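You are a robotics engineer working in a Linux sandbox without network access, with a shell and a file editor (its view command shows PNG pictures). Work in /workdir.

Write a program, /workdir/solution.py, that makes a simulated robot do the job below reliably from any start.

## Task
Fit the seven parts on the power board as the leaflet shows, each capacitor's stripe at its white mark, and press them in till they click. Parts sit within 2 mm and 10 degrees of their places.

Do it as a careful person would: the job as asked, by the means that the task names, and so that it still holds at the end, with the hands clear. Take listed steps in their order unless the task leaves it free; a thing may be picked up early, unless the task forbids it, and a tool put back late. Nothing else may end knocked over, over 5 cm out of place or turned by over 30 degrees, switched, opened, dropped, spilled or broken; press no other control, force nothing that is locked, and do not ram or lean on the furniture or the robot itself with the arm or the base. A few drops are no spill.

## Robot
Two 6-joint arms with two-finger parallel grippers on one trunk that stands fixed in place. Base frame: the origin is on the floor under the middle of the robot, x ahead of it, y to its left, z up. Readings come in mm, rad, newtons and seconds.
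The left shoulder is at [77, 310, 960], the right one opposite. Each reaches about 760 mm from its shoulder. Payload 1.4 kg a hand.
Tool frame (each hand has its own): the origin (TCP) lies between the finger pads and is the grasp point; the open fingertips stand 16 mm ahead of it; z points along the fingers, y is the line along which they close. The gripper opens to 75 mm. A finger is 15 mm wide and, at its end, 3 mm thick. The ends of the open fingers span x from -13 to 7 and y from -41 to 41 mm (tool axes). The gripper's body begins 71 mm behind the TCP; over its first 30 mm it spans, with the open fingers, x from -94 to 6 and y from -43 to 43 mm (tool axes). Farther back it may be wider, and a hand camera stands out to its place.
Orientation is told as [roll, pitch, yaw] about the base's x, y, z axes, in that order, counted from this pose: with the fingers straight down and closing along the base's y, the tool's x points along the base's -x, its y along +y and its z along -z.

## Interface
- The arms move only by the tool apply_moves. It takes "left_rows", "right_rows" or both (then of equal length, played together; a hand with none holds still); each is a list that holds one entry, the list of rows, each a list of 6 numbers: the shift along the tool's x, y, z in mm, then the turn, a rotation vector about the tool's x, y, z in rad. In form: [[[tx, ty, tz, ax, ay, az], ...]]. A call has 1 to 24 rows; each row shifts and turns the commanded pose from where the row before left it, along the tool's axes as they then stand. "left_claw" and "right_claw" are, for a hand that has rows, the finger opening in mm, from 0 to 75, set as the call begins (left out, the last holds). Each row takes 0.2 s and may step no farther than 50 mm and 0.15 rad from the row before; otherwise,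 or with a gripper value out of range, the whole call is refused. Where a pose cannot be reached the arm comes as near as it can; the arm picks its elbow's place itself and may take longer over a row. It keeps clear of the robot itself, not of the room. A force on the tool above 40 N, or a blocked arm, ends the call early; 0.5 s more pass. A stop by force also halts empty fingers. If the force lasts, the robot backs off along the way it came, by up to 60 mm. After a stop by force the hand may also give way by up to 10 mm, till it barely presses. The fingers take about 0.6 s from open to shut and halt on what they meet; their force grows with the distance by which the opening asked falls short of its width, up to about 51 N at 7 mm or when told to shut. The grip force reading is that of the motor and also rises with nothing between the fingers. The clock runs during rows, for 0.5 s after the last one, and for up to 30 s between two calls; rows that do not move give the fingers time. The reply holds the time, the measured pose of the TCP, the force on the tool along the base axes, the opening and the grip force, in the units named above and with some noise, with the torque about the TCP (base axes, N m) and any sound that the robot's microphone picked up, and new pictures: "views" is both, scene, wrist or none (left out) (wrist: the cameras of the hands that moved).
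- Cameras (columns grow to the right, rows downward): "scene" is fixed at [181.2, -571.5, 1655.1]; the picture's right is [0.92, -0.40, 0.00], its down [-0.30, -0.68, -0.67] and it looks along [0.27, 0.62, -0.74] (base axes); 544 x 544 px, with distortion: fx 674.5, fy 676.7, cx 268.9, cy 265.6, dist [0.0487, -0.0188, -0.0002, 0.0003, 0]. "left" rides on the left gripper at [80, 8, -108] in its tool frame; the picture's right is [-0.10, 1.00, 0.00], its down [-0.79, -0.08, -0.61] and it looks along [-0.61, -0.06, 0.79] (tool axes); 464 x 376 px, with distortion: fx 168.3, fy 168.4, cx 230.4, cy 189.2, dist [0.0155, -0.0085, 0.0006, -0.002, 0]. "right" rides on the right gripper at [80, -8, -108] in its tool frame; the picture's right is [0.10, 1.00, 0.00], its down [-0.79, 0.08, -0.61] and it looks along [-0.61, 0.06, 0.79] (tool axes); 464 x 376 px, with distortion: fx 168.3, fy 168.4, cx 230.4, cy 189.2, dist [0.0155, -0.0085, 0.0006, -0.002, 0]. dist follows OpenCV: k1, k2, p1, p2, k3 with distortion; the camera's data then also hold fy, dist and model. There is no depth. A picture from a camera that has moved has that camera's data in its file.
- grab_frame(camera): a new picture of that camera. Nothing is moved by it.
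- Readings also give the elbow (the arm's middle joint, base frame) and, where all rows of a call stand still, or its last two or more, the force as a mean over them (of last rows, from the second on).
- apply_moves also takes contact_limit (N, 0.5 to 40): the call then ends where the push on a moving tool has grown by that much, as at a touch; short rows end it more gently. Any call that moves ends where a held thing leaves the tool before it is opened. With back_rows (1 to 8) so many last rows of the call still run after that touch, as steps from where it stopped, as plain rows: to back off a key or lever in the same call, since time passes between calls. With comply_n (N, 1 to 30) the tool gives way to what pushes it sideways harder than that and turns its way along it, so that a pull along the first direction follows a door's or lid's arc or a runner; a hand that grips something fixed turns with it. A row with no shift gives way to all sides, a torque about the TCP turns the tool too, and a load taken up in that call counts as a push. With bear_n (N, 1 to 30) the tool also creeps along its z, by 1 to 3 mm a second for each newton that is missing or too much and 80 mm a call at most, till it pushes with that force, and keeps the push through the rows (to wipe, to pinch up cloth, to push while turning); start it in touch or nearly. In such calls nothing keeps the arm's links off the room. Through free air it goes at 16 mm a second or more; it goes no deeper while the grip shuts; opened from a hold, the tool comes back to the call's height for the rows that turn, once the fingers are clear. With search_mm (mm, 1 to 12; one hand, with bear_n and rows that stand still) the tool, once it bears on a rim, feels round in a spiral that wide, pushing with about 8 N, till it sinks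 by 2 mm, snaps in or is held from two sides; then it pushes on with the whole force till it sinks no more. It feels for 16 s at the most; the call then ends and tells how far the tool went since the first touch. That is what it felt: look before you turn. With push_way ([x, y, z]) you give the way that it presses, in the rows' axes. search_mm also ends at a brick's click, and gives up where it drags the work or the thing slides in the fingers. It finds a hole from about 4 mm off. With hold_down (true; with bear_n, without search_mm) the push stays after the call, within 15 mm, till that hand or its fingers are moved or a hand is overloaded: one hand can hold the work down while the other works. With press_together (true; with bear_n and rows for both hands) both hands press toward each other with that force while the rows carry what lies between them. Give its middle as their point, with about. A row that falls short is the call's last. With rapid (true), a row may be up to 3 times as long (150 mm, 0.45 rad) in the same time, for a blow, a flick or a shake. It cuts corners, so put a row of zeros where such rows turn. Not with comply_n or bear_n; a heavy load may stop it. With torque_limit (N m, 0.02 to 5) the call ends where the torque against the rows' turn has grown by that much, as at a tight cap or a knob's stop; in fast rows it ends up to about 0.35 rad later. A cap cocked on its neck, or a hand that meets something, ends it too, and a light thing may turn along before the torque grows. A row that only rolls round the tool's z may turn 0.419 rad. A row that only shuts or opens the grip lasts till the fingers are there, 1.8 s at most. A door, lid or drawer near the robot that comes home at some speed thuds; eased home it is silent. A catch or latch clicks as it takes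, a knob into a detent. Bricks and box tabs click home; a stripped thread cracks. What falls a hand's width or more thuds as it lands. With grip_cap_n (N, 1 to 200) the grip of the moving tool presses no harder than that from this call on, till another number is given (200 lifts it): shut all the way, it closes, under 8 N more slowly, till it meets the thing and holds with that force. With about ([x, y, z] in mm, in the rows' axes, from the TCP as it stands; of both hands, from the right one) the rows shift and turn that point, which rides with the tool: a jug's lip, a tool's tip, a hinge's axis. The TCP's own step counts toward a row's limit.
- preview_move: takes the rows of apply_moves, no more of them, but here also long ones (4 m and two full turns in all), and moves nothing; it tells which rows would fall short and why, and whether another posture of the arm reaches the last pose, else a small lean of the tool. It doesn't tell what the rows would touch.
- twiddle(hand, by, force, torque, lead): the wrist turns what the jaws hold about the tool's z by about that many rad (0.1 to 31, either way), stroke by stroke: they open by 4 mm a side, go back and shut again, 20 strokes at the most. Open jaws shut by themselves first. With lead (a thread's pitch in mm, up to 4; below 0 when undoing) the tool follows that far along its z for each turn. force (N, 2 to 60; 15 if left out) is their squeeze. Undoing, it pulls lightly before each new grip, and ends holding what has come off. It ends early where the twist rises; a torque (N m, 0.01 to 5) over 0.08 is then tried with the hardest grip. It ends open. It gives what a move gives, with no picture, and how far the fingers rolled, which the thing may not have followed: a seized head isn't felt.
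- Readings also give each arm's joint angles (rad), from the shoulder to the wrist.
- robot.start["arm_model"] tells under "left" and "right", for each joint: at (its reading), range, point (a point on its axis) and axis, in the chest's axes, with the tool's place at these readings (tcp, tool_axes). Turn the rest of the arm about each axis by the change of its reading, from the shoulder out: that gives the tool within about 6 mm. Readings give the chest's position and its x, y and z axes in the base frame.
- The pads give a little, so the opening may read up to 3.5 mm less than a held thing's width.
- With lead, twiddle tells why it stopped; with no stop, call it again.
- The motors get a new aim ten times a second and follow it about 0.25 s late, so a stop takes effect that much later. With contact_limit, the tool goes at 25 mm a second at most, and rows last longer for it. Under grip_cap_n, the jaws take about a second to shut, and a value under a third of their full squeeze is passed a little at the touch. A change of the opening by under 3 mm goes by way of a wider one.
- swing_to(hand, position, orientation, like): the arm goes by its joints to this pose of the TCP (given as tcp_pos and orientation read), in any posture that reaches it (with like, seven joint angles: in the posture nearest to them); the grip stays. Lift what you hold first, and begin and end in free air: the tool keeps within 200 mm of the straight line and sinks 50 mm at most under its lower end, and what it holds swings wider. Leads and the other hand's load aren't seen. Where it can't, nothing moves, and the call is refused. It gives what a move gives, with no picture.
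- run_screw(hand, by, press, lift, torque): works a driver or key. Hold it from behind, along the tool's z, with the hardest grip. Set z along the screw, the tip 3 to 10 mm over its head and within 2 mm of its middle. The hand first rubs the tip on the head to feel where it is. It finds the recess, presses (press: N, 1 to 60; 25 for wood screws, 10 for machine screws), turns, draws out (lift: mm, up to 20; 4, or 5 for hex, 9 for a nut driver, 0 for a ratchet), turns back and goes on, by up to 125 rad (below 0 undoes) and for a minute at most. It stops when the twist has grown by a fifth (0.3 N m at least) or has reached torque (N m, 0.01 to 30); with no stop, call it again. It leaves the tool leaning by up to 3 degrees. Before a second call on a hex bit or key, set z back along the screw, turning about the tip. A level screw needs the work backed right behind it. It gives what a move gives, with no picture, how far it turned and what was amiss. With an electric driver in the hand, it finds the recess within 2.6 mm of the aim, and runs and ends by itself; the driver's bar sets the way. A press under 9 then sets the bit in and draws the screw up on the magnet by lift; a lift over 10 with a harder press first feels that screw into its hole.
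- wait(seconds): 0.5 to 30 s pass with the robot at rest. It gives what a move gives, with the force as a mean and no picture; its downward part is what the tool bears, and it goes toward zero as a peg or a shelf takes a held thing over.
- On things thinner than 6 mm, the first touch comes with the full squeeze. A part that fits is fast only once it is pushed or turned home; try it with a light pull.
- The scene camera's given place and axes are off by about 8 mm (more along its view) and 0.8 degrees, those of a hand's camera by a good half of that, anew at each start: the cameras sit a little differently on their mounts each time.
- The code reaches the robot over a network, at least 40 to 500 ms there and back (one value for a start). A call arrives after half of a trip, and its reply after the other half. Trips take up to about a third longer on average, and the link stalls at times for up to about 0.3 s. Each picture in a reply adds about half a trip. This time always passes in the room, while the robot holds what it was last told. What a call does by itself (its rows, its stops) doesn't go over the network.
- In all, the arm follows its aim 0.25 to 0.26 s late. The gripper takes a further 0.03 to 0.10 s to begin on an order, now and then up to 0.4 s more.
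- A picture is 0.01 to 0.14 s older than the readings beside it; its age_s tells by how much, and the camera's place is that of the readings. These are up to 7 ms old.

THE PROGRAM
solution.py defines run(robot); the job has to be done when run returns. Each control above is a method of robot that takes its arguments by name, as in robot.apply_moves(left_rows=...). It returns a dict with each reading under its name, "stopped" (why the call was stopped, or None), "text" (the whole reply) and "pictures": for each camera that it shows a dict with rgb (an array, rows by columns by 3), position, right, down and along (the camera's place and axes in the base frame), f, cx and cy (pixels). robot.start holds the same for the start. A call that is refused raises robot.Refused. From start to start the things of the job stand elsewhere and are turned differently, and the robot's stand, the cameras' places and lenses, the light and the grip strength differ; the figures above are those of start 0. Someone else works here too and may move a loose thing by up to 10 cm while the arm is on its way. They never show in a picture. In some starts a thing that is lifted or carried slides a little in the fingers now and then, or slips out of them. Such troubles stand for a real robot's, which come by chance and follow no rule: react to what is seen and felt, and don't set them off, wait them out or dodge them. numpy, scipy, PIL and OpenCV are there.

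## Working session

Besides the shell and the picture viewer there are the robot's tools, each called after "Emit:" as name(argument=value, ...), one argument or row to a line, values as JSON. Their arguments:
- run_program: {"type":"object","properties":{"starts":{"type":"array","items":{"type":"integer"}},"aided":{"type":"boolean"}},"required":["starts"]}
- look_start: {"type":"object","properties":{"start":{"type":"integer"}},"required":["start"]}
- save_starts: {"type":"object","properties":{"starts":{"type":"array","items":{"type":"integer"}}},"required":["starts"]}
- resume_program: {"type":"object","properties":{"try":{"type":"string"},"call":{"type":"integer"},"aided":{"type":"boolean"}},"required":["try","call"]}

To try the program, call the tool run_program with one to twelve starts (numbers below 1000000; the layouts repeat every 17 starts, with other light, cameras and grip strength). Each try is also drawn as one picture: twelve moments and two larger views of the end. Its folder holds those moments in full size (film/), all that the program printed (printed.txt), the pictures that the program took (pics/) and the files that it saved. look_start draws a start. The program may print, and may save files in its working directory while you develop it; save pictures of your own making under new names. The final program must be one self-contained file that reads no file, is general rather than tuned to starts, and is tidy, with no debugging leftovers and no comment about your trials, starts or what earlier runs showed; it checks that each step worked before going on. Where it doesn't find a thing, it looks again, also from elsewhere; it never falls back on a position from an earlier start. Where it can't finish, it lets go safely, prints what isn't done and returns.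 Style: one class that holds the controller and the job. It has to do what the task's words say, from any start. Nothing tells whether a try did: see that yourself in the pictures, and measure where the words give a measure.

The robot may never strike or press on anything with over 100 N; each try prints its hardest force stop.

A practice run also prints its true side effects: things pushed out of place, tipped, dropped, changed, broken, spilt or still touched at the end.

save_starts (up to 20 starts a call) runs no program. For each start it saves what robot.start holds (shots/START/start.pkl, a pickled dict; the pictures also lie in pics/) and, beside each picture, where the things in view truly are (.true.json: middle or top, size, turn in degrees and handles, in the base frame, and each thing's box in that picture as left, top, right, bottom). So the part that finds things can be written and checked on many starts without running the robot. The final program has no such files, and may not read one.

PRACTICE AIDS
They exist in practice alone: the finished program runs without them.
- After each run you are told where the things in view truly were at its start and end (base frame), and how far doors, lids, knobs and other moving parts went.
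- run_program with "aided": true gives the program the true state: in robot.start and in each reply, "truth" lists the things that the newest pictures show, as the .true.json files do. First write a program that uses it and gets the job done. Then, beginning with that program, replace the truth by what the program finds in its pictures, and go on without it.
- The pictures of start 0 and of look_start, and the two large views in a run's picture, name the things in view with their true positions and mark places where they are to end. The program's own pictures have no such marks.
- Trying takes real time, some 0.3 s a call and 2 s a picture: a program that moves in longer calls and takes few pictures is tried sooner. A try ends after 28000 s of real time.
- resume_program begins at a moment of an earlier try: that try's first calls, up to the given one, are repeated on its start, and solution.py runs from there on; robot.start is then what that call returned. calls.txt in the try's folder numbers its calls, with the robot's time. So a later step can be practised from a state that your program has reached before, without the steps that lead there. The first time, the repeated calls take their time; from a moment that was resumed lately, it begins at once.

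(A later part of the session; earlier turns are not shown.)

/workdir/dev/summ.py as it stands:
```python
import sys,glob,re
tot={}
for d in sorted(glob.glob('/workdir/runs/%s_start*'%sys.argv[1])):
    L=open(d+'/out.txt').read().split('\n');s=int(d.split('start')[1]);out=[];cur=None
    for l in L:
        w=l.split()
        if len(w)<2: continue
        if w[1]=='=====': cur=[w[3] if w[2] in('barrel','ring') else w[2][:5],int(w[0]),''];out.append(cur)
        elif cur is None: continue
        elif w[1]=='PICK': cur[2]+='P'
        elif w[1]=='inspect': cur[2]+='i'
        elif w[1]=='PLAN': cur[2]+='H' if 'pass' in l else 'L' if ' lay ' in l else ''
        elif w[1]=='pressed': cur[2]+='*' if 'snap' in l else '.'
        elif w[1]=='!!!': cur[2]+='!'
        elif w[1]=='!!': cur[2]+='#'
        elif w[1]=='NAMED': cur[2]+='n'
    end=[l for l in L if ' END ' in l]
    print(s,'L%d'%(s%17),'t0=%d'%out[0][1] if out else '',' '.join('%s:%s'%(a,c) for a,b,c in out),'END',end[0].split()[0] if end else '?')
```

```bash
cd /workdir; cat src/40_fit.py
```

```text
# ---------------------------------------------------------------- drawing a part and fitting it to pictures

NOISE = np.array([0.06, 0.035, 0.025], np.float32)
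PICTURE_BLUR = 0.85
EVIDENCE = 0.15
SCAN_STEP = 1.4
SURE = 250.0


def ray_ways(rays, camera):
    r = camera[..., None, None, :3, :3].astype(np.float32)
    return [rays[..., 0] * r[..., k, 0] + rays[..., 1] * r[..., k, 1] + r[..., k, 2] for k in range(3)]


def cast(solids, rays, camera):
    """Depth and face number where each ray meets the solids; camera, or a stack of them, is given in their frame."""
    way = ray_ways(rays, camera)
    per = [1 / np.where(abs(w) < 1e-6, np.float32(1e-6), w) for w in way]
    span = [abs(p) for p in per]
    depth, label = np.full(way[0].shape, np.inf, np.float32), np.full(way[0].shape, -1, np.int16)
    for number, solid in enumerate(solids):
        offset = np.moveaxis(np.float32(solid.middle - camera[..., None, None, :3, 3]), -1, 0)
        half = solid.half.tolist()
        axes = range(3) if solid.axis is None else [solid.axis]
        enter = [offset[k] * per[k] - half[k] * span[k] for k in axes]
        leave = [near + 2 * half[k] * span[k] for near, k in zip(enter, axes)]
        if solid.axis is not None:
            i, j = (k for k in range(3) if k != solid.axis)
            square = way[i] * way[i] + way[j] * way[j] + 1e-9
            aside = way[i] * offset[j] - way[j] * offset[i]
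            inside = half[i] ** 2 * square - aside * aside
            middle, chord = (way[i] * offset[i] + way[j] * offset[j]) / square, np.sqrt(abs(inside)) / square
            chord = np.copysign(chord, inside)
            enter.append(middle - chord)
            leave.append(middle + chord)
        near = functools.reduce(np.maximum, enter)
        hit = (near < functools.reduce(np.minimum, leave)) & (near < depth) & (near > 0)
        face = (near == enter[1])[hit].astype(np.int16)
        if solid.axis is None:
            face[(near == enter[2])[hit]] = 2
        elif half[i] > 4:
            face += face * (3 * np.clip(aside[hit] / np.sqrt(square[hit]) / half[i] + 1, 0, 1.99)).astype(np.int16)
            if solid.stripe:
                x, y, z = ((near * way[k] - offset[k])[hit] for k in range(3))
                striped = (y * math.tan(solid.stripe) < -abs(x)) & (z > 0.01 - half[2])
                face[striped] = STRIPE + (face[striped] > 0)
        depth[hit], label[hit] = near[hit], face + number * FACES
    return depth, label


def finger_depth(rays, camera, opening, grow):
    """Depth at which rays meet the fingers, grown by a margin; camera is given in the tool's frame."""
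    way, depth = np.stack(ray_ways(rays, camera)), np.full(rays.shape[:2], np.inf, np.float32)
    for side, (thick, slope, front) in itertools.product((1, -1), ((4.9, 0.16, TIP_Z), (2.5, 0.42, -5))):
        planes = np.array([(1, 0, 0, FLAT_X), (0, 0, 1, front), (0, 0, -1, 100), (-0.72, 0, 0.69, 14.6),
                           (0, -side, 0, -opening / 2), (0, side, slope, opening / 2 + thick)])
        planes[:, 3] += grow * np.array([1, 1, 1, 1, 0.3, 1])
        rate = np.tensordot(planes[:, :3].astype(np.float32), way, 1)
        reach = np.float32(planes[:, 3] - planes[:, :3] @ camera[:3, 3])[:, None, None] / (rate + 1e-9)
        near, far = np.where(rate < 0, reach, 0).max(0), np.where(rate < 0, np.inf, reach).min(0)
        depth = np.where(near < far, np.minimum(depth, near), depth)
    return depth


def spread_over(image, known, sigma=1.5):
    """Fills in an image from its known pixels."""
    total = weight = 0
    known = known.astype(np.float32)
    for scale, share in ((1, 1), (2.5, 1e-2), (8, 1e-4)):
        total = total + share * blur(image * known[..., None], sigma * scale)
        weight = weight + share * blur(known, sigma * scale)
    return (total + 1e-9 * image) / (weight[..., None] + 1e-9)


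def ray_grid(half, f, factor=1):
    steps = ((np.arange((2 * half + 1) * factor) + 0.5) / factor - 0.5 - half) / f
    return np.dstack(np.meshgrid(steps, steps)).astype(np.float32)


def make_shot(view, camera, centre, radius, step):
    """What a camera at the same place would show that looks straight at a ball, with pixels of at least step mm."""
    local = (centre - camera[:3, 3]) @ camera[:3, :3]
    turned = pose(turn_between(UP, local))
    grain = norm(local) / view.lens.f * max(local[2] / norm(local), 0.4) ** 1.5
    step = max(step, 0.9 * grain)
    half, f = math.ceil(radius / step) + 2, norm(local) / step
    rays = ray_grid(half, f)
    pixels = project(view.lens, inv(turned), np.dstack([rays, np.ones(rays.shape[:2])])).reshape(rays.shape)
    smooth = 0.5 * math.sqrt(max((step / grain) ** 2 - 1, 0.1))
    rgb = cv2.remap(blur(balanced(view), smooth), pixels.astype(np.float32), None, cv2.INTER_CUBIC)
    return Record(view=view, camera=camera @ turned, turned=turned, f=f, half=half, step=step, rays=rays,
                  fine=ray_grid(half, f, 2), rgb=rgb, image=rgb @ OPPONENT.T, ground=None, weight=min(step / grain, 1.5),
                  blur=math.hypot(PICTURE_BLUR, smooth) * grain / step, slip=0.7, shifted=np.zeros(3),
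                  ceiling=255 / view.white, cover=np.full(rays.shape[:2], np.inf, np.float32),
                  usable=in_picture(view.lens, pixels, 1))


def ground_of(shot, known):
    """What a shot would show without the things in it, given the pixels that show bare ground."""
    filled = np.where(known[..., None], shot.image, spread_over(shot.image, known))
    return cv2.medianBlur(filled.astype(np.float32), 5)


def misfit(difference, spread=NOISE):
    return np.log1p(((difference / spread) ** 2).sum(-1) / 6)


def scan(kind, turns, shots, centre, offsets):
    """Rates a part in each of the turns with its middle at centre plus each of the offsets. More is better."""
    frames = np.array([pose(rotation, centre - rotation @ kind.middle) for rotation in turns])
    used, total = np.unique(kind.materials), 0
    for shot in shots:
        gains = []
        for colour, light, hue in (list(MATERIALS.values())[number] for number in used):
            spread = np.hypot(NOISE, (light, hue, 0.6 * hue))
            lit, shaded = (misfit(shot.image - OPPONENT @ np.minimum(np.multiply(colour, share), shot.ceiling), spread)
                           for share in (1, 0.6))
            gains.append(misfit(shot.image - shot.ground) - np.minimum(lit + 0.15, shaded + 0.22))
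        gains = np.clip(gains, -1, 1).astype(np.float32) * (shot.usable & (shot.cover == np.inf))
        size = min(math.ceil(kind.radius / shot.step), shot.half)
        label = cast(kind.solids, ray_grid(size, shot.f), inv(frames) @ shot.camera)[1]
        drawn = np.where(label < 0, -1, kind.materials[label])[:, None] == used[:, None, None]
        local = (centre + offsets - shot.camera[:3, 3]) @ shot.camera[:3, :3]
        moves = np.rint(local[..., :2] / local[..., 2:] * shot.f).astype(int)
        reach = abs(moves).max()
        rim = reach + size - shot.half
        gains = np.pad(gains, ((0, 0), (rim, rim), (rim, rim))) if rim >= 0 else gains[:, -rim:rim, -rim:rim]
        windows = np.lib.stride_tricks.sliding_window_view(gains, drawn.shape[1:]).reshape((2 * reach + 1) ** 2, -1)
        scores = drawn.reshape(len(frames), -1).astype(np.float32) @ windows.T
        cells = (moves[..., 1] + reach) * (2 * reach + 1) + moves[..., 0] + reach
        total = total + shot.step ** 2 * np.take_along_axis(scores, np.broadcast_to(cells, (len(frames), cells.shape[-1])), 1)
    return total / len(shots)


def compare(kind, frame, shot, soften=0.0, slopes=True):
    """Draws a part into a shot with the colours that fit best. Gives the cost and its normal equations."""
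    depth, label = cast(kind.solids, shot.fine, inv(frame) @ shot.camera)
    size = len(shot.rays)
    result = Record(cost=0.0, normal=np.zeros((6, 6)), pull=np.zeros(6), area=0, miss=1.0)
    present = np.bincount(label.ravel() + 1, minlength=1) > 0
    present[0] = True
    faces = np.flatnonzero(present[1:])
    if not len(faces):
        return result
    pixel = (np.arange(2 * size)[:, None] // 2 * size + np.arange(2 * size) // 2) * (len(faces) + 1)
    shares = np.bincount((pixel + np.cumsum(present)[label + 1] - 1).ravel(), minlength=size * size * (len(faces) + 1))
    shares = blur(shares.reshape(size, size, -1).astype(np.float32) / 4, math.hypot(shot.blur, soften))
    behind, shares = shares[..., :1], shares[..., 1:]
    depth = np.minimum(np.minimum(depth[::2, ::2], depth[1::2, 1::2]), np.minimum(depth[::2, 1::2], depth[1::2, ::2]))
    hidden = (shot.cover < depth) | (shot.cover < np.inf) & (behind[..., 0] > 0.1)
    usable = blur((shot.usable & ~hidden).astype(np.float32), 0.5 + soften) > 0.85
    ground = shot.ground
    if ground is None:
        known = (behind[..., 0] > 0.98) & usable
        ground = np.where(known[..., None], shot.image, spread_over(shot.image, known))
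    image, ground = (blur(a, soften) if soften else a for a in (shot.image, ground))
    near = usable & (behind[..., 0] < 0.99)
    if near.sum() < 10:
        return result
    share, wanted = shares[near], (image - behind * ground)[near]
    usual = np.minimum(kind.colours[faces], shot.ceiling) @ OPPONENT.T
    stiff = (6 + share.sum(0)[:, None] / 4) * (NOISE / kind.spreads[faces]) ** 2
    weight = np.ones(len(share), np.float32)
    for _ in range(2):
        gram, target = share.T @ (share * weight[:, None]), (share * weight[:, None]).T @ wanted
        systems = gram + stiff.T[:, :, None] * np.eye(len(faces))
        colours = np.linalg.solve(systems, (target + stiff * usual).T[..., None])[..., 0].T.astype(np.float32)
        miss = (wanted - share @ colours) / NOISE
        weight = 1 / (1 + (miss ** 2).sum(1) / 6)
    odd_colours = (stiff * ((colours - usual) / NOISE) ** 2).sum()
    result.cost = shot.weight * (6 * (-np.log(weight) - misfit((image - ground)[near])).sum() + odd_colours)
    result.area, result.miss = near.sum(), float(-np.log(weight).mean())
    result.drawn = (shares @ colours + behind * ground, usable)  #DBG
    if slopes:
        gy, gx = ((a - b * ground)[near] * (shot.f / NOISE)
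                  for a, b in zip(np.gradient(shares @ colours, axis=(0, 1)), np.gradient(1 - behind, axis=(0, 1))))
        solid = depth < np.inf
        z = (blur(np.where(solid, depth, 0), 1.0 + soften) / (blur(solid.astype(np.float32), 1.0 + soften) + 1e-12))[near]
        z = np.maximum(z, 20)[:, None]
        x, y = shot.rays[near].T[..., None]
        push = np.stack([gx / z, gy / z, -(gx * x + gy * y) / z], -1) @ shot.camera[:3, :3].T
        lever = carry(shot.camera, np.c_[x * z, y * z, z]) - carry(frame, kind.middle)
        slope = -np.concatenate([push, np.cross(lever[:, None], push)], -1)
        for k in range(3):
            weighted = slope[:, k] * weight[:, None]
            shared = share.T @ weighted
            result.normal += shot.weight * (slope[:, k].T @ weighted - shared.T @ np.linalg.solve(systems[k], shared))
            result.pull += shot.weight * weighted.T @ miss[:, k]
    return result


def nudged(kind, frame, step):
    """A part's pose after a small shift and a turn about its middle, both along the world's axes."""
    middle = carry(frame, kind.middle)
    return pose(None, middle + step[:3]) @ pose(turn(step[3:])) @ pose(None, -middle) @ frame


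def apart(kind, frame, other):
    """The step that takes a part from the pose other to the pose frame."""
    return np.r_[carry(frame, kind.middle) - carry(other, kind.middle), turn_of(frame[:3, :3] @ other[:3, :3].T)]


def trusting(*spreads):
    return np.diag(1 / np.square(spreads))


def refine(kind, frame, shots, prior, softens):
    """Fits a part's pose to shots, each of which may be off by its slip.

    prior tells, for a pose, the step by which it is off from what is expected and the information on that."""
    slips = np.array([shot.shifted for shot in shots])
    stiff = np.repeat([1 / shot.slip ** 2 for shot in shots], 3)
    for soften in softens:
        off, trust = prior(frame)
        normal, pull = np.diag(np.r_[[0.03] * 3, [6.0] * 3, stiff]), np.r_[-trust @ off, -stiff * slips.ravel()]
        normal[:6, :6] += trust
        for number, shot in enumerate(shots):
            fit = compare(kind, pose(None, slips[number]) @ frame, shot, soften)
            spread = np.c_[np.eye(6), np.kron(np.eye(len(shots))[number], np.eye(6, 3))]
            normal += EVIDENCE / (1 + soften ** 2) * spread.T @ fit.normal @ spread
            pull += EVIDENCE / (1 + soften ** 2) * spread.T @ fit.pull
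        step = np.linalg.solve(normal, pull)
        step *= 1.25 / max(1, norm(step[:3]) / 3, norm(step[3:6]) / 0.25)
        frame, slips = nudged(kind, frame, step[:6]), slips + step[6:].reshape(-1, 3)
    fits = [compare(kind, pose(None, slip) @ frame, shot, slopes=False) for slip, shot in zip(slips, shots)]
    (off, trust), area = prior(frame), sum(fit.area for fit in fits)
    return Record(kind=kind, pose=frame, slips=slips, spread=inv(normal)[:6, :6], area=area,
                  cost=EVIDENCE * sum(fit.cost for fit in fits) + off @ trust @ off + stiff @ slips.ravel() ** 2,
                  miss=sum(fit.miss * fit.area for fit in fits) / area if area else 9.0)


def resting(kind, frame):
    """The turn about a level axis by which a part is off from lying flat, and the heights it could lie at."""
    up = frame[2, :3]
    way = kind.rests[(kind.rests @ up).argmax()]
    if kind.round and abs(way[2]) < 0.5:
        way = unit(up * (1, 1, 0))
    above = ((kind.middle - kind.points) @ way).max()
    floors = [TABLE_Z, BLOCK_Z, BOARD_Z] + [BLOCK_Z - PIN_LENGTH, BOARD_Z - PIN_LENGTH] * bool(way[2] > 0.99)
    return turn_of(turn_between(UP, frame[:3, :3] @ way)), np.array(floors) + above


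def lying_prior(kind, tilt, drop):
    """Expects a part to lie flat on the table, a block or the board, but gives way where it plainly doesn't."""
    def prior(frame):
        lean, heights = resting(kind, frame)
        gaps = carry(frame, kind.middle)[2] - heights
        off = np.r_[0, 0, gaps[abs(gaps).argmin()], lean]
        lean_spread, drop_spread = math.hypot(tilt, norm(lean) / 4), math.hypot(drop, off[2] / 3)
        return off, trusting(1e3, 1e3, drop_spread, lean_spread, lean_spread, 1e3)
    return prior


def polished(fits, shots, tilt, drop):
    """Refines guesses at how a part lies. Gives the fits, the best first."""
    return sorted((refine(fit.kind, fit.pose, shots, lying_prior(fit.kind, tilt, drop), (0.8, 0, 0, 0)) for fit in fits),
                  key=lambda fit: fit.cost)


def holding_prior(kind, grip, slide, tilt, spin):
    """Expects a part near a pose in the hand; the fingers leave it free to slide and tilt between them."""
    spread = np.diag(np.square([slide, 0.6, slide, 0.012, tilt, 0.012]))
    spread[3:, 3:] += kind.round * spin ** 2 * np.outer(grip[:3, 2], grip[:3, 2])
    trust = inv(spread)
    return lambda frame: (apart(kind, frame, grip), trust)


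def standing_prior(kind, prior, board):
    """Adds to a prior that the part's pins stand on the board."""
    def standing(frame):
        off, trust = prior(frame)
        foot, up = carry(frame, kind.tips.mean(0)), board[:3, 2]
        slope = np.r_[up, np.cross(foot - carry(frame, kind.middle), up)] / 0.3
        both = trust + np.outer(slope, slope)
        return np.linalg.solve(both, trust @ off + slope * ((foot - board[:3, 3]) @ up) / 0.3), both
    return standing


def distinct(fits, count):
    """The best of the fits that differ from each other."""
    kept = []
    for fit in sorted(fits, key=lambda fit: fit.cost):
        if len(kept) < count and not any(alike(fit, other) for other in kept):
            kept.append(fit)
    return kept


def with_rivals(fits, count, share):
    """The best of the fits, and the best of each other kind of part that gains at least that share of what they do."""
    fits = distinct(fits, len(fits))
    return [fit for k, fit in enumerate(fits)
            if k < count or fit.cost < share * fits[0].cost and all(fit.kind is not other.kind for other in fits[:k])]


def alike(fit, other, angle=27 * DEG):
    if fit.kind is not other.kind:
        return False
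    steps = [apart(fit.kind, fit.pose @ pose(rot_z(spin)), other.pose) for spin in (0, math.pi)[:1 + fit.kind.half_turn]]
    return any(norm(step[:3]) < 7 and norm(step[3:]) < angle for step in steps)


def convincing(fits, gain, rivalry):
    """Tells whether the best fit explains enough for what it leaves unexplained, and more than other kinds of parts do."""
    best = fits[0]
    return (best.miss < 0.45 and best.cost < -gain * max(best.miss, 0.12) * best.area
            and all(fit.kind is best.kind or fit.cost > rivalry * best.cost for fit in fits))


def weigh(part, fits):
    """Gives the best of the fits, and keeps all that come near it as the ways in which the part may be turned."""
    fits = distinct(fits, 6)
    best = fits[0]
    part.ways = [Record(turn=inv(best.pose) @ fit.pose, cost=fit.cost - best.cost)
                 for fit in fits if fit.kind is best.kind and fit.cost < best.cost + SURE]
    return best


def lined_up(kind, frame, shot, reach):
    """The shift across a shot's line of sight, by up to reach, at which a part fits it best."""
    steps = np.linspace(-reach, reach, 5)
    moves = [shot.camera[:3, :2] @ step for step in itertools.product(steps, steps) if norm(step) < 1.2 * reach]
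    return min(moves, key=lambda move: (move @ move) / shot.slip ** 2
               + EVIDENCE * compare(kind, pose(None, move) @ frame, shot, 1.0, slopes=False).cost)


def lying_guesses(kind, shots, centre, reach, floors, thorough):
    """The likeliest ways in which a part of this kind lies near centre, with its lowest point at one of the floors.

    A thorough list is longer, and holds the best guess for each face that the part can rest on."""
    ways = list(kind.rests)
    if kind.round:
        ways = [UP, -UP] + [rot_z(spin * DEG) @ (1, 0, 0) for spin in range(0, 360, 60)]
    turns = np.array([rot_z(yaw * DEG) @ turn_between(way, UP) for way in ways for yaw in range(0, 360, 20)])
    steps = np.arange(-reach, reach + 0.1, SCAN_STEP)
    level = np.array([(x, y, 0) for x in steps for y in steps if math.hypot(x, y) <= reach])
    heights = ((kind.middle - kind.points) @ turns[:, 2].T).max(0)[:, None] + floors
    offsets = (level + (heights - centre[2])[..., None, None] * UP).reshape(len(turns), -1, 3)
    scores = scan(kind, turns, shots, centre, offsets)
    guesses = [Record(kind=kind, cost=-row.max(), pose=pose(rotation, centre + moves[row.argmax()] - rotation @ kind.middle))
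               for rotation, moves, row in zip(turns, offsets, scores)]
    if thorough:
        return distinct(distinct(guesses, 10) + [distinct(guesses[k:k + 18], 1)[0] for k in range(0, len(turns), 18)], 20)
    return distinct([guess for guess in guesses if -guess.cost > max(0.6 * scores.max(), 5)], 5)
```

```bash
cd /workdir; sed -n 1,90p src/00_head.py; cat src/35_grasp.py | head -30; python3 dev/summ.py 017; python3 dev/insstat.py 017
```

```text
"""Fits the seven parts on the power board.

The hands' cameras find the board, whose print also calibrates the arms. Each part is found by fitting
a model of it to the pictures, picked up, passed to the other hand where it lies the wrong way, set
into its holes and pressed home. Lengths are in mm, angles in rad, poses are 4x4 matrices.
"""
import contextlib
import functools
import itertools
import math
import re
from types import SimpleNamespace as Record

import cv2
import numpy as np
from numpy.linalg import inv, norm
from scipy.spatial import ConvexHull
from scipy.spatial.transform import Rotation

cv2.setNumThreads(1)
DEG = math.pi / 180
UP = np.array([0.0, 0.0, 1.0])
TABLE_Z, BLOCK_Z, BOARD_Z = 760.0, 776.0, 791.0
TRUNK_X = 140.0


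# ---------------------------------------------------------------- geometry

def turn(vector):
    return cv2.Rodrigues(np.array(vector, float))[0]


def turn_of(matrix):
    return cv2.Rodrigues(np.ascontiguousarray(matrix[:3, :3]))[0].ravel()


def rot_x(a):
    c, s = math.cos(a), math.sin(a)
    return np.array([[1, 0, 0], [0, c, -s], [0, s, c]])


def rot_y(a):
    c, s = math.cos(a), math.sin(a)
    return np.array([[c, 0, s], [0, 1, 0], [-s, 0, c]])


def rot_z(a):
    c, s = math.cos(a), math.sin(a)
    return np.array([[c, -s, 0], [s, c, 0], [0, 0, 1]])


def pose(rotation=None, place=(0, 0, 0)):
    result = np.eye(4)
    result[:3, 3] = place
    if rotation is not None:
        result[:3, :3] = rotation
    return result


def shift(x=0.0, y=0.0, z=0.0):
    return pose(None, (x, y, z))


def twist(six):
    return pose(turn(six[3:]), six[:3])


def twist_of(frame):
    return np.r_[frame[:3, 3], turn_of(frame)]


def carry(frame, points):
    """Points, given in a frame or in each of a stack of frames, in the outer frame."""
    if frame.ndim > 2:
        return points @ frame[:, :3, :3].swapaxes(1, 2) + frame[:, None, :3, 3]
    return np.asarray(points) @ frame[:3, :3].T + frame[:3, 3]


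def unit(vector):
    return np.asarray(vector) / (norm(vector) + 1e-12)


def turn_between(a, b):
    """The shortest turn that takes direction a to direction b."""
    axis = np.cross(a, b)
    if norm(axis) < 1e-9:
        axis = 1e-12 * np.cross(a, (0.6, 0.8, 0.1))
    return turn(axis / norm(axis) * math.atan2(norm(axis), np.dot(a, b)))


# ---------------------------------------------------------------- grasps

GRASP = np.dtype([("tool", float, (4, 4)), ("width", float), ("area", float), ("centre", float, 3)])
APPROACH_ROOM, RELEASE_ROOM = 14.0, 8.0
BODY_MARGIN, HANDS_MARGIN = 7.0, 18.0
STAND_OFF, HOVER = 34.0, 45.0
PASSING, LAYING_DOWN, PAIRS = 1.5, 11.5, 24000
SETBACKS = 8
SIDES = np.array([unit(way) for way in itertools.product((-2, -1, 0, 1, 2), repeat=3) if 2 in np.abs(way)])


def grasps_of(kind):
    """The ways to grip a part: the tool's pose in its frame, the opening, the area held and that area's centre."""
    found = []
    for hold, side, angle in itertools.product(kind.pinches, (1, -1), range(0, 360, 15)):
        across, along = side * hold.way, turn(hold.way * angle * DEG) @ np.roll(hold.way, 1)
        axes, middle = np.c_[np.cross(across, along), across, along], hold.spots.mean(0)
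        spots, points = (hold.spots - middle) @ axes, (kind.points - middle) @ axes
        wider = points[abs(points[:, 1]) > hold.width / 2 + 0.7]
        x, z = (grid.reshape(-1, 1) for grid in np.meshgrid(np.arange(-15.5, 18, 1.5), np.arange(-27, 0.1, 1.5)))
        held = pad_share(spots[:, 0] - x, spots[:, 2] - z)
        free = (off_pad(wider[:, 0] - x, wider[:, 2] - z) > 1.5).all(1)
        for k in np.flatnonzero(free & (held.sum(1) > max(14, kind.radius - 2))):
            found.append((pose(axes, middle + axes @ (x[k, 0], 0, z[k, 0])), hold.width, held[k].sum(),
                          held[k] @ hold.spots / held[k].sum()))
    return np.array(found, GRASP)


def spun(grasps, angles):
    """The grasps, turned about the part's own axis by each of the angles."""
1752 L1 t0=174 jack:Pi.* choke:PiHi.* small:PiiiiHiHi#!nPnnn!P!nPiLnPiHi..* small:Pi.* trans:Pii* heat:Pi.!i..! END 1338
1753 L2 t0=206 jack:PiiiiHi* choke:PiHi*** small:Pi.* small:Pi* trans:Pii* heat:n!n!n!P!nn!n!n!n!n! large:Pi.* END 1222
1754 L3 t0=199 jack:PiLnPi.!i.!i.!i.!i.!i.!i.!i.!i.! choke:PiHi.* small:Pi.* small:Pi* trans:Pi.* heat:Pi* large:Pi!i!i..*!!!!!!! END 1261
1755 L4 t0=203 jack:Pii#!nPiiHi#!nPnnn!nnnnnnnPiHi.........!iiLnPiiii........* END 1400
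1756 L5 t0=179 jack:PiLnPiiHi* choke:PiHi* small:PiiHi.* small:PiiiHi* trans:Pi!i* heat:PiHiHiHi* large:Pi.....* END 1181
1757 L6 t0=173 jack:Pi* choke:Pi* small:PiHi* small:Pi.* trans:Pii* heat:PiHi..!iHiHi....!iHiHi..* large:PiHi* END 1153
1758 L7 t0=343 jack:nnnn#!nn!nnnnnn#!#!#!#!! choke:PiH END 1328
1760 L9 t0=194 jack:PiLnPiiHi.* choke:Pi* small:Pi* small:Pi.* trans:P#!nPiLnPiHi.........!i#!nP END 1346
1761 L10 t0=384 jack:Pi* choke:Pi* small:Pi.* small:Pi.* trans:Pi* heat:PiHi* large:#!#!nPiHi* END 1152
1763 L12 t0=163 jack:Pi* choke:P#!nPiHi..* small:PiiiHiiiiHi....* small:PiiiiHi* trans:P#!nPiii* heat:PiiHi* large:PiHi...* END 1216
1764 L13 t0=202 jack:P!nP!nPiiiLnPi* choke:P#!nP#!nPiHi* small:Pi..* small:Pi..* trans:Pi..* heat:n!n!n!n!n!n! END 1321
1765 L14 t0=225 jack:Pi#!nP#!nPi#!nPiiiiHi......*!i.........!iLnPiiiiH!i#!nP!nP! choke:Pi END 1322
[((14, 0), [9, 35]), ((14, 1), [8, 21]), ((14, 2), [6, 21]), ((32, 0), [21, 37]), ((32, 1), [7, 12]), ((32, 2), [7, 31])]
```

```bash
cd /workdir; cat runs/01[5-7]*/out.txt | grep '~~' | cut -d' ' -f3- | sort | uniq -c; grep -n -B12 -A12 'pop' runs/017_start1754/out.txt | cut -c1-210 | head -120
```

```text
      8 ['heard: pop']
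     86 ['heard: snap']
      4 ['heard: thud']
257-960   approach left [ 2.15  0.75  0.62 -0.12  0.5  -0.03] [-1. -4. -1. -5.  1. -1.] [-0.8  0.   0.1]
258-962   approach left [-3.61 -0.8  -1.53  0.17 -0.29 -0.13] [-1. -0. 12. -5.  2. -1.] [-0.2  0.   0.7]
259-964   approach left [-2.84 -0.06 -0.62  0.1  -0.73 -0.13] [-1.  6. -2. 10. -2. -0.] [0.1 0.3 0.5]
260-966 closing left 23.80 24
261-968 closed left 23.40 24 48.00 [ 0.8 -0.2  1.4]
262-984 inspect heat sink [-0.84 -0.03 -0.61 -0.11  0.34  0.58] sd [0.38 0.16 0.62 0.23 0.78 0.44] miss 0.19 4502 [-3293, -2168, -2722, -2495] [0] [-0.52 -0.2   0.18] vs [-6.4 -2.4  1.1] yaw -180/-179 tilt 56/5
263-984 PLAN heat sink left 2.02 seat 109.4009955028886
264-995 sight left (np.float32(0.87266564), array([-1.51,  0.79, -0.24,  0.  ,  0.01, -0.  ]))
265-995 grip left heat sink [ 0.2  -0.02 -0.2   0.04 -0.19 -0.08] miss 0.08 1322 -915.32 vs [-6.5 -1.6  0.5] yaw -90/-90 tilt 0/0
266-995 CYCLE heat sink 0 32 [-0.  0.  0.] [0. 0. 0.]
267-1001 ~~ ['heard: snap']
268-1005   pressed [-1.29 -0.34 -1.1  -0.04  0.15 -0.67] [-1.6  0.6  3.6] ['snap']
269:1007 ~~ ['heard: pop']
270:1007 released 42.20 ['snap', 'pop']
271-1016   approach left [ 0.18 -1.84 -1.57  0.29 -0.08 -0.15] [-1.  3. -0. -9.  1. -2.] [ 0.9  0.3 -0.1]
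272-1018   approach left [ 0.17 -0.45  2.23 -0.18 -0.08  0.07] [ -1.   4. -14.  14.   2.   3.] [0.2 0.2 0.4]
273-1020   approach left [-0.17 -0.85  0.22 -0.02  0.    0.1 ] [ 0.  4. -8.  5. -0.  1.] [0.3 0.4 0.5]
274-1022 ~~ ['heard: snap']
275-1024 ===== large capacitor 203.13
276-1024 PICK large capacitor right 3.39 seat 22.00 70.91 [ 0.45 -0.22 -0.86]
277-1035 confirm large capacitor [ 1.69  0.39 -1.68  0.03  0.04  0.39] miss 0.10 0.09 1247 -5548.52 [0] vs [-5.6 -2.9 -1.8] yaw -160/-160 tilt 0/0
278-1037   approach right [ 3.15 -0.5  -2.24  0.22 -0.29 -0.33] [ -9.   9. -14.   3.   9.   3.] [-0.8 -0.3  0.8]
279-1039   approach right [-0.17 -0.11  0.44  0.06  0.18 -0.14] [ 1. -3.  5. -4. -2. -3.] [-1.5 -0.3  0. ]
280-1039 confirm large capacitor [ 0.55 -1.32 -0.18  0.07  0.18  0.13] miss 0.09 0.07 1547 -8405.91 [0] vs [-5.1 -4.3 -2. ] yaw -160/-160 tilt 0/0
281-1042   approach right [ 0.88 -1.17  1.05  0.08  0.09  0.35] [ 2.  0. -6.  5. -1.  7.] [-1.2 -1.6 -0.7]
282-1044   approach right [-2.12  1.09 -1.38 -0.26 -0.26 -0.15] [ 0.  3.  3.  2.  0. -7.] [-1.  -0.9  0.8]
--
302-1130 sight right (np.float32(0.82516026), array([ 0.46,  2.17, -0.23,  0.  ,  0.  ,  0.  ]))
303-1130 grip right large capacitor [ 0.79 -0.18 -2.06 -1.09 -3.43  0.88] miss 0.31 1551 -2044.63 vs [-6.2 -4.  -0.2] yaw -89/-90 tilt 3/1
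304-1130 stand large capacitor before [-1.18 -2.14  4.36  0.61 -0.25 -0.05] after [-0.78 -2.93  5.23  2.01  2.16  1.23]
305-1130 CYCLE large capacitor 1 14 [-0.  0.  0.] [-0.59 -1.07  0.  ]
306-1136   pressed [ 0.    0.44  4.25  0.62  0.51 -0.21] [0.6 0.7 2.3] []
307-1136 sight right (np.float32(0.7433148), array([ 0.12,  1.41, -0.31, -0.  ,  0.  ,  0.01]))
308-1136 grip right large capacitor [ 0.98 -0.07 -2.09 -1.36 -2.87 -0.03] miss 0.31 1551 -2006.70 vs [-6.3 -3.9  0.4] yaw -90/-92 tilt 1/3
309-1136 stand large capacitor before [-1.28 -0.08  5.51  0.93  0.3  -0.19] after [-1.09 -0.36  5.44  0.65 -0.23  0.74]
310-1136 CYCLE large capacitor 2 14 [-0.19  0.48  0.  ] [-1.23 -1.11  0.  ]
311-1142 ~~ ['heard: snap']
312-1142   pressed [-0.55 -1.89  0.64 -0.46  0.45 -0.4 ] [1.9 2.3 6.5] ['snap']
313-1144 released 39.70 ['snap']
314:1146 ~~ ['heard: pop']
315-1158   approach left [ 2.92  0.99  0.98 -0.17  0.28 -0.05] [ -2.   5. -15.   5.  -1.  -1.] [-1.1  0.2 -1.1]
316-1160   approach left [-0.29  0.   -2.37  0.03  0.12 -0.  ] [  1.   2.   7. -10.   2.   0.] [0.1 0.2 1.3]
317-1162   approach left [1.56 0.26 1.26 0.04 0.11 0.01] [ -0.   2. -10.   6.   1.   0.] [ 0.4 -0.1  0.1]
318-1166 !!! the large capacitor doesn't click
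319-1172   approach left [-0.3  -2.54 -1.15  0.24 -0.25 -0.11] [-2.  7. -8. -4.  3. -0.] [ 0.4  0.2 -0.2]
320-1174   approach left [ 0.46  0.15 -0.8  -0.34 -0.06 -0.14] [-1.  6. -7.  7.  2. -1.] [ 0.3  0.7 -0.3]
321-1178 !!! the large capacitor doesn't click
322-1188   approach left [ 0.96  2.46 -1.26  0.11  0.   -0.03] [  3.  17. -24.  10.   0.  -2.] [ 0.1 -0.3  0.9]
323-1190   approach left [ 0.63  2.53  0.48 -0.58  0.01  0.07] [-2. -0. -2. -8.  0.  1.] [-0.2 -0.1  0. ]
324-1192   approach left [ 0.5   3.44  3.86 -0.58  0.01  0.02] [  1.   2. -19.   7.   0.  -1.] [-0.1 -1.5 -0.1]
325-1196 !!! the large capacitor doesn't click
326-1204   approach left [ 1.62 -2.16 -2.44  0.06 -0.04 -0.05] [ -5.  15. -20.   4.   1.  -0.] [1.3 0.  0.1]
```

```bash
cd /workdir; grep -v 'sight\|approach\|  again\| spot ' runs/017_start1765/out.txt | cut -c1-230 | head -150
```

```text
8 leaflet 1.18 [517.5   85.31 760.  ] 18.00
99 leaflet 1.29 [523.24  94.56 760.  ] 16.50
118 block left 1.16 [328.11 239.56 760.  ] -106.00
147 block left 1.41 [325.49 242.07 760.  ] -105.00
164 block right 1.35 [ 542.68 -203.36  760.  ] -109.00
225 block right 1.29 [ 542.68 -203.36  760.  ] -109.00
225 NAMED transformer vs [2.8 3.3 1. ] yaw -105/-106 tilt 0/0 [0, 180]
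225 NAMED heat sink vs [2.5 4.9 0.2] yaw 77/76 tilt 109/108 [0, 37]
225 NAMED small capacitor vs [7.  1.8 1.5] yaw -45/-48 tilt 90/90 [0, 39, 90]
225 NAMED barrel jack vs [6.6 4.1 1.1] yaw -109/-110 tilt 2/0 [0]
225 NAMED ring choke vs [1.  2.7 2. ] yaw 176/-1 tilt 92/95 [0]
225 NAMED large capacitor vs [6.8 3.4 0.3] yaw -1/-1 tilt 90/90 [0, 240]
225 NAMED small capacitor vs [6.2 4.5 1.7] yaw -59/-60 tilt 90/90 [0, 11, 30]
225 ===== barrel jack 84.16
225 PICK barrel jack right 4.75 seat 13.00 67.23 [ 0.16  0.5  -0.85]
264 confirm barrel jack [ 0.64 -0.96 -0.7  -0.13  0.62  0.25] miss 0.14 0.09 517 -727.32 [0] vs [7.2 3.1 0.4] yaw -109/-110 tilt 2/0
268 confirm barrel jack [-0.04  0.08  0.27 -0.01 -0.03 -0.08] miss 0.13 0.08 594 -1185.70 [0] vs [7.2 3.2 0.7] yaw -109/-110 tilt 2/0
278 closing right 12.80 13.00
279 closed right 12.50 13.00 52.10 [-3.  -0.3  1.9]
306 inspect barrel jack [ 0.56  0.14  0.13  0.25 -0.58 -0.46] sd [0.51 0.32 0.66 0.67 1.18 0.65] miss 0.16 1474 [-859, -688, -563] [0, 170] [-0.15  0.14 -1.04] vs [4.5 3.6 1.8] yaw -57/-57 tilt 113/114
312 ~~ ['heard: thud']
312 !! drive ['heard: thud', 'stopped in row 18 (right hand): the held thing left the tool; the commanded pose is now the measured one']
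312 !!! the barrel jack slipped out of the right hand
326 NAMED barrel jack vs [8.8 2.6 3. ] yaw -125/69 tilt 35/90 [0, 13, 16, 37]
326 PICK barrel jack right 19.90 pass 13.00 15.57 [ 0.54  0.58 -0.61]
342 confirm barrel jack [ 1.22 -0.34  0.03  1.27 -1.31  1.28] miss 0.19 0.06 78 43.10 [0, 14, 15, 37] vs [10.1  2.3  3. ] yaw -124/69 tilt 35/90
345 confirm barrel jack [ 0.58  0.01  0.48 -0.2   0.24 -1.61] miss 0.19 0.06 51 30.13 [0, 14, 15, 37] vs [10.7  2.3  3.5] yaw -125/69 tilt 35/90
348 !! drive ['stops so far: 1, the hardest at 40 N', 'stopped in row 5 (right hand): the force on the tool passed its limit at 40 N (the readings are from after the stop); the commanded pose is now the measured one']
350 !!! the right hand was stopped
360 NAMED barrel jack vs [ 4.7  1.8 -1.1] yaw 70/69 tilt 90/90 [0, 78, 90, 128, 131]
360 PICK barrel jack right 11.43 pass 22.00 27.48 [-0.02 -0.03 -1.  ]
375 confirm barrel jack [-0.29  2.08  0.62  0.53 -0.46  0.01] miss 0.05 0.03 322 -829.94 [0, 86, 103, 142, 152] vs [ 4.4  3.9 -0.5] yaw 70/69 tilt 90/90
380 confirm barrel jack [-0.15  0.17  0.07  0.09  0.19  0.27] miss 0.05 0.02 323 -693.44 [0, 86, 103, 142, 152] vs [ 4.3  4.  -0.4] yaw 71/69 tilt 90/90
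385 closing right 21.60 22
387 closed right 21.20 22 56.40 [ 0.9 -1.1  0.6]
401 inspect barrel jack [-0.02  0.05 -0.42  0.16 -6.61 -0.17] sd [0.53 0.19 0.84 0.57 1.4  0.55] miss 0.05 1937 [-2684, -2547, -2543, -2575, -1974, -2371, -2399, -2376, -2226] [0, 108, 137, 141] [ 4.1  -0.07 -2.83] vs [4.4 4.5 2.9
407 ~~ ['heard: thud']
407 !! drive ['heard: thud', 'stops so far: 1, the hardest at 40 N', 'stopped in row 10 (right hand): the held thing left the tool; the commanded pose is now the measured one']
407 !!! the barrel jack slipped out of the right hand
426 NAMED barrel jack vs [6.7 2.5 2.2] yaw -26/-27 tilt 179/180 [0, 27, 72, 105]
426 PICK barrel jack right 10.00 pass 13.00 51.37 [ 0.02 -0.01 -1.  ]
445 confirm barrel jack [-0.78  0.86 -2.06  0.31  0.78 -1.2 ] miss 0.03 0.04 571 -981.82 [0, 60, 111, 164] vs [5.9 3.4 0.1] yaw -27/-27 tilt 180/180
450 confirm barrel jack [ 0.12  0.07 -0.32 -0.1   0.04  0.53] miss 0.03 0.04 651 -814.45 [0, 60, 111, 164] vs [ 6.1  3.5 -0.2] yaw -26/-27 tilt 180/180
458 closing right 12.90 13.00
459 closed right 12.20 13.00 50.40 [-0.6 -0.6 -0.1]
484 inspect barrel jack [ 0.71  0.19 -0.52  0.01  0.83  0.64] sd [0.72 0.32 1.01 0.63 0.69 0.5 ] miss 0.05 1320 [-1075, -875, -765, -640, -657, -489] [0, 200] [ 2.03 -2.35 -0.46] vs [4.2 5.1 1.3] yaw 40/38 tilt 97/97
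504 inspect barrel jack [ 0.17  0.23 -0.65  0.21 -0.22 -0.83] sd [0.57 0.21 1.   0.63 1.09 0.6 ] miss 0.08 1734 [-1237, -1047, -943, -656] [0, 190] [ 0.09 -2.75  0.39] vs [ 6.3  3.1 -0. ] yaw -27/-28 tilt 114/115
527 inspect barrel jack [ 0.03 -0.02 -0.18 -0.34  2.34  0.16] sd [0.57 0.21 0.91 0.67 1.55 0.64] miss 0.07 1074 [-585, -358, -324, -279] [0, 227] [0.06 0.49 1.25] vs [5.3 4.2 1.6] yaw -2/-4 tilt 135/134
542 inspect barrel jack [ 0.24  0.03 -0.42  0.23 -3.62  0.2 ] sd [0.57 0.18 0.85 0.64 1.86 0.48] miss 0.04 1720 [-1776, -1460, -1367, -1386] [0] [ 0.27 -1.24 -0.12] vs [4.3 3.8 1. ] yaw 6/7 tilt 92/93
542 PLAN barrel jack right 10.71 ('pass', np.float64(22.0), np.float64(15.024871130596427), array([3.82])) 89.78033703655612
544 grip right barrel jack [ 0.09  0.05 -0.1  -0.04 -0.19 -0.28] miss 0.06 614 -542.48 vs [4.6 3.  1.5] yaw 6/6 tilt 92/93
550 offered barrel jack [-0.08  0.54 -1.5   0.04  0.09  0.  ] lined [ 0.58 -0.87  1.31] sd [0.38 1.69 1.12] miss 0.03 176 -106.98
554 offered barrel jack [ 0.12  0.27 -1.74  0.05  0.24  0.  ] lined [ 0.57 -0.49  1.25] sd [0.26 1.57 0.96] miss 0.05 368 -268.54
560 closing left 22.20 22
561 closed left 21.50 22 53.40 [1.2 0.9 1.1]
586 inspect barrel jack [-0.59  0.15  0.54 -0.25  2.95  0.47] sd [0.44 0.18 0.71 0.51 1.   0.44] miss 0.05 1960 [-2739, -1986, -2163, -2086, -1833] [0] [-0.68 -1.9  -0.12] vs [5.6 3.5 0.9] yaw 179/178 tilt 40/43
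586 PLAN barrel jack left 5.20 seat 10.477002156387634
595 grip left barrel jack [ 0.09 -0.1  -0.27 -0.09 -0.67  0.02] miss 0.14 656 -312.41 vs [5.9 4.6 0.6] yaw -90/-91 tilt 2/5
595 CYCLE barrel jack 0 32 [ 0. -0.  0.] [0. 0. 0.]
606   pressed [ 2.89 -0.54  3.41 -0.22  0.32 -0.82] [-0.3  0.8  4.7] []
606 grip left barrel jack [ 1.44 -0.01 -1.71 -0.1  -1.66  0.05] miss 0.06 671 -223.17 vs [4.3 4.2 0.3] yaw -90/-91 tilt 1/3
606 stand barrel jack before [ 3.1  -0.73  4.33  0.01  0.24 -1.05] after [ 2.99 -2.54  4.83  1.    0.25 -1.06]
606 CYCLE barrel jack 1 32 [-0. -0.  0.] [ 1.55 -0.37  0.  ]
617   pressed [ 4.84 -2.17  3.99 -0.27  0.37 -0.82] [-1.1  2.1  4.1] []
617 grip left barrel jack [ 1.58 -0.02 -1.99 -0.09 -1.41  0.06] miss 0.07 673 -215.25 vs [3.6 3.7 0.5] yaw -90/-91 tilt 1/2
617 stand barrel jack before [ 3.13 -1.12  4.58  0.06  0.32 -0.97] after [ 3.13 -1.41  4.75 -0.18  0.33 -0.99]
617 CYCLE barrel jack 2 14 [-0.25 -0.16  0.  ] [ 3.   -0.93  0.  ]
623   pressed [ 3.41 -1.64  4.14 -0.17  0.53 -0.93] [-1.8  2.6  4. ] []
623 grip left barrel jack [ 1.48 -0.01 -2.01 -0.14 -1.65  0.06] miss 0.07 671 -241.08 vs [2.8 3.9 0.5] yaw -90/-91 tilt 0/2
623 stand barrel jack before [-0.29  0.35  4.68  0.02  0.57 -0.86] after [-0.3   0.44  4.75  0.26  0.61 -0.83]
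623 CYCLE barrel jack 3 32 [0.73 0.06 0.  ] [ 2.85 -0.75  0.  ]
634   pressed [ 4.2   1.02  4.23  0.01  0.34 -0.76] [-0.5  1.3  4.8] []
634 grip left barrel jack [ 1.92 -0.03 -2.11  0.   -1.34 -0.16] miss 0.06 681 -246.53 vs [2.1 4.  0.4] yaw -88/-89 tilt 0/2
634 stand barrel jack before [ 0.86  2.59  4.91  0.33  0.28 -0.92] after [ 0.89  2.13  4.76  0.01  0.05 -0.81]
634 CYCLE barrel jack 4 32 [ 0.7  -0.66  0.  ] [3.   0.54 0.  ]
644   pressed [ 4.06  0.14  4.25 -0.17  0.19 -0.87] [-0.7  0.2  4.9] []
644 grip left barrel jack [ 1.7  -0.01 -1.96 -0.09 -1.33  0.04] miss 0.06 672 -230.12 vs [2.8 3.3 0.6] yaw -91/-92 tilt 0/2
644 stand barrel jack before [ 0.53  0.35  4.76  0.12  0.21 -0.81] after [ 0.49  0.62  4.76  0.12  0.4  -0.94]
644 CYCLE barrel jack 5 32 [-0.08  0.59  0.  ] [3.   0.72 0.  ]
655   pressed [ 3.96 -1.05  4.48 -0.03 -0.05 -0.96] [0.6 0.2 5.5] []
655 grip left barrel jack [ 1.5  -0.01 -1.84 -0.11 -1.6   0.05] miss 0.07 673 -231.22 vs [2.7 3.2 0.8] yaw -91/-92 tilt 0/2
655 stand barrel jack before [ 0.3  -1.13  4.79  0.16 -0.   -1.05] after [ 0.31 -0.87  4.8   0.43  0.01 -1.04]
655 CYCLE barrel jack 6 14 [-0.82 -1.15  0.  ] [3.   0.15 0.  ]
662 ~~ ['heard: snap']
662   pressed [ 4.67 -1.43  0.33 -0.61  0.32 -0.88] [ 2.  -1.1  1.5] ['snap']
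663 ~~ ['heard: pop']
663 grip left barrel jack [ 4.14  0.02 -5.63 -0.02 -0.66 -0.05] miss 0.07 706 -220.61 vs [-0.7  2.9  3.8] yaw -90/-91 tilt 2/1
666 !!! the barrel jack has shifted in the fingers
680 inspect barrel jack [-3.93 -0.09  5.79 -0.01  1.01  0.52] sd [0.67 0.18 1.1  0.51 0.95 0.42] miss 0.06 2151 [-3009, -3017, -3018, -2387, -2444, -2410, -2107] [0] [-1.99 -1.78 -0.64] vs [6.5 4.9 0.1] yaw 180/179 tilt 40/43
680 PLAN barrel jack left 5.63 seat 9.38751137531665
689 grip left barrel jack [ 0.12 -0.13 -0.23  0.05 -0.73 -0.08] miss 0.12 661 -316.04 vs [6.4 4.7 0.2] yaw -90/-91 tilt 2/5
689 CYCLE barrel jack 0 14 [-0.  0.  0.] [0. 0. 0.]
695   pressed [ 3.56 -1.16  3.62 -0.53  0.3  -0.76] [-0.8  1.1  4.2] []
695 grip left barrel jack [ 1.58 -0.04 -2.04 -0.12 -1.9   0.11] miss 0.07 680 -226.59 vs [2.8 3.9 0.7] yaw -90/-90 tilt 1/3
695 stand barrel jack before [ 2.49  0.47  4.01 -0.48  0.33 -0.54] after [ 2.38 -1.61  4.77  0.7   0.58 -0.59]
695 CYCLE barrel jack 1 14 [-0. -0.  0.] [1.25 0.24 0.  ]
702   pressed [ 3.16 -1.47  4.02 -0.45  0.7  -0.94] [-0.8  2.4  5.2] []
702 grip left barrel jack [ 1.28 -0.07 -1.62 -0.11 -1.85  0.1 ] miss 0.08 676 -244.06 vs [3.8 3.4 0.2] yaw -90/-91 tilt 1/1
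702 stand barrel jack before [ 0.86 -0.62  5.03 -0.41  0.62 -0.9 ] after [ 0.9  -0.15  4.82 -0.46  0.6  -0.9 ]
702 CYCLE barrel jack 2 14 [ 0.21 -0.12  0.  ] [ 1.68 -0.07  0.  ]
708   pressed [ 3.85 -1.84  3.92 -0.18  0.19 -1.1 ] [-0.8  0.6  4.5] []
708 grip left barrel jack [ 1.51 -0.03 -1.96 -0.13 -1.84  0.13] miss 0.08 681 -227.42 vs [2.8 4.  0.5] yaw -90/-91 tilt 0/2
708 stand barrel jack before [ 1.49 -0.45  4.6  -0.19  0.23 -0.98] after [ 1.45 -0.82  4.78 -0.2   0.26 -0.99]
708 CYCLE barrel jack 3 32 [ 0.38 -0.02  0.  ] [ 2.42 -0.3   0.  ]
719   pressed [ 4.29  0.07  4.32 -0.08  0.31 -0.84] [-0.4  0.3  4.6] []
719 grip left barrel jack [ 1.85 -0.06 -2.14 -0.02 -1.47 -0.02] miss 0.06 680 -246.39 vs [3.  3.1 0.7] yaw -90/-91 tilt 0/2
719 stand barrel jack before [ 0.74  1.74  4.79  0.16  0.3  -0.79] after [ 0.78  1.33  4.76 -0.21  0.12 -0.73]
719 CYCLE barrel jack 4 32 [0.61 0.21 0.  ] [2.79 0.57 0.  ]
730   pressed [ 4.22 -1.39  4.05 -0.59  0.47 -0.84] [-0.8  2.1  3.4] []
730 grip left barrel jack [ 1.56 -0.04 -2.06 -0.13 -1.92  0.09] miss 0.07 679 -247.32 vs [2.6 3.3 0.5] yaw -90/-90 tilt 1/2
730 stand barrel jack before [ 0.16 -0.35  4.68 -0.56  0.59 -0.65] after [ 0.13 -0.03  4.76 -0.12  0.75 -0.68]
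730 CYCLE barrel jack 5 14 [-0.31 -1.59  0.  ] [2.87 0.4  0.  ]
736   pressed [ 5.8   1.46  4.34  0.18 -0.11 -0.95] [0.7 0.6 4.9] []
736 grip left barrel jack [ 1.66 -0.04 -1.99 -0.1  -1.86  0.08] miss 0.06 681 -239.14 vs [3.5 3.8 0.6] yaw -89/-90 tilt 0/2
736 stand barrel jack before [ 1.98  2.01  4.93  0.35 -0.23 -1.03] after [ 1.98  1.96  4.83  0.29 -0.27 -1.05]
736 CYCLE barrel jack 6 14 [ 2.35 -0.54  0.  ] [3.  1.4 0. ]
742   pressed [ 5.92 -1.11  4.15  0.23 -0.27 -0.83] [-1.5  0.8  4.6] []
742 grip left barrel jack [ 1.67 -0.07 -1.98 -0.05 -1.77  0.05] miss 0.07 680 -224.38 vs [3.  4.  0.5] yaw -89/-89 tilt 0/2
742 stand barrel jack before [ 2.29 -1.84  4.82  0.41 -0.32 -0.84] after [ 2.32 -1.85  4.81  0.32 -0.38 -0.84]
742 CYCLE barrel jack 7 32 [-0.84 -2.22  0.  ] [3.   0.48 0.  ]
753   pressed [ 4.   -1.77  4.05 -0.36  0.43 -0.55] [-0.7  2.2  3.8] []
753 grip left barrel jack [ 1.46 -0.08 -1.76 -0.05 -1.43  0.02] miss 0.08 677 -232.70 vs [2.7 3.3 0.3] yaw -93/-94 tilt 1/2
753 stand barrel jack before [-0.07 -0.92  4.86 -0.11  0.36 -0.36] after [-0.06 -0.66  4.78 -0.45  0.34 -0.34]
753 CYCLE barrel jack 8 32 [-0.81  0.64  0.  ] [2.96 0.02 0.  ]
764   pressed [ 2.3  -1.2   4.32 -0.03  0.03 -0.71] [ 0.4 -0.1  3.8] []
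764 grip left barrel jack [ 1.37 -0.05 -1.83 -0.12 -2.18  0.11] miss 0.07 675 -262.17 vs [4.4 4.9 0.8] yaw -89/-89 tilt 1/2
764 stand barrel jack before [-0.73 -1.4   4.71 -0.08  0.08 -1.02] after [-0.77 -1.29  4.81  0.66  0.19 -1.05]
767 !!! the barrel jack doesn't go into its holes
781 inspect barrel jack [-1.56 -0.06  2.79 -0.04  2.9   0.12] sd [0.68 0.18 1.13 0.53 1.03 0.44] miss 0.06 2044 [-2672, -2670, -2671, -2330, -2391, -2393, -2045, -2080, -2141, -2143, -1795] [0] [-1.32 -0.86 -0.66] vs [ 6.7  2.8 -0
781 PLAN barrel jack left 11.50 lay 4.693693182334712
834 NAMED barrel jack vs [0.6 6.3 0.8] yaw -60/-60 tilt 36/35 [0, 172, 197]
834 PICK barrel jack left 5.99 seat 22.00 26.34 [-0.32 -0.15 -0.94]
843 confirm barrel jack [-0.53 -1.19 -1.13 -0.16  0.22 -0.01] miss 0.05 0.03 590 -1018.28 [0, 194, 233] vs [ 0.1  5.1 -0.3] yaw -60/-60 tilt 36/35
848 confirm barrel jack [ 0.04  0.3   0.21 -0.13  0.08 -0.13] miss 0.04 0.02 696 -880.31 [0, 194, 233] vs [ 0.1  5.4 -0.1] yaw -60/-60 tilt 36/35
858 closing left 22.30 22
859 closed left 21.50 22 54.50 [2.4 0.5 2.4]
882 inspect barrel jack [ 2.24  0.09 -4.66 -0.43 -2.03  0.43] sd [0.63 0.21 0.9  0.61 2.28 0.61] miss 0.11 1935 [-1504, -1394, -1241, -1339, -1299, -1288, -1388] [0, 109, 115, 204, 215] [ 4.36  1.11 -3.04] vs [5.8 3.8 2.2] yaw 157
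902 inspect barrel jack [-0.08 -0.04  1.43 -0.43 -1.48 -0.11] sd [0.56 0.17 0.86 0.44 0.95 0.53] miss 0.07 2118 [-1677, -1531, -957, -1366, -1310, -1391, -1323, -1273, -874] [0, 145] [ 0.67  0.79 -0.6 ] vs [6.4 5.6 2.2] yaw -16/-1
920 inspect barrel jack [-0.8  -0.15  1.78  0.63  4.28  0.57] sd [0.55 0.18 0.8  0.61 1.82 0.5 ] miss 0.07 1880 [-2609, -2608, -2543, -2259, -2569, -2256] [0, 1, 40] [ 3.68  0.72 -5.03] vs [5.4 2.3 1.7] yaw -126/-127 tilt 74/75
940 inspect barrel jack [ -0.55   0.02   0.81   0.96 -95.04  -0.45] sd [0.57 0.19 0.86 0.64 1.14 0.63] miss 0.10 1313 [-797, -1280, -606, -458, -470, -977, -338] [0] [ 0.97  4.63 -1.41] vs [3.3 1.2 0.3] yaw 104/102 tilt 73/62
940 PLAN barrel jack left 9.22 ('pass', np.float64(13.0), np.float64(19.975474272948336), array([3.44])) 23.178687944156927
951 grip left barrel jack [-0.06 -0.08  0.17  0.03 -0.23  0.01] miss 0.09 661 -532.40 vs [8.1 3.5 0.4] yaw -65/-66 tilt 65/43
962 offered barrel jack [-0.21 -1.75  0.15 -0.05  0.04 -0.23] lined [ 2.75  4.41 -4.55] sd [1.45 1.44 0.57] miss 0.07 269 -165.82
967 offered barrel jack [-1.39 -3.18  0.9  -0.12  0.13  0.01] lined [ 2.56  4.22 -4.88] sd [1.37 1.39 0.49] miss 0.06 584 -351.92
972 closing right 15.30 13.00
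974 closed right 14.50 13.00 50.60 [-2.6 -0.4 -0.4]
977 !!! the right hand's fingers missed the barrel jack
1000 inspect barrel jack [  0.16   0.67  -1.5  172.12   0.25 -51.7 ] sd [0.6  0.28 1.   0.57 1.72 0.56] miss 0.14 1770 [-1950, -1681, -1710, -1845, -2063] [0, 112, 218] [ 4.82  0.01 -4.75] vs [3.9 2.5 4.3] yaw -0/179 tilt 136/59
1006 ~~ ['heard: thud']
1006 !! drive ['heard: thud', 'stops so far: 1, the hardest at 40 N', 'stopped in row 16 (left hand): the held thing left the tool; the commanded pose is now the measured one']
```

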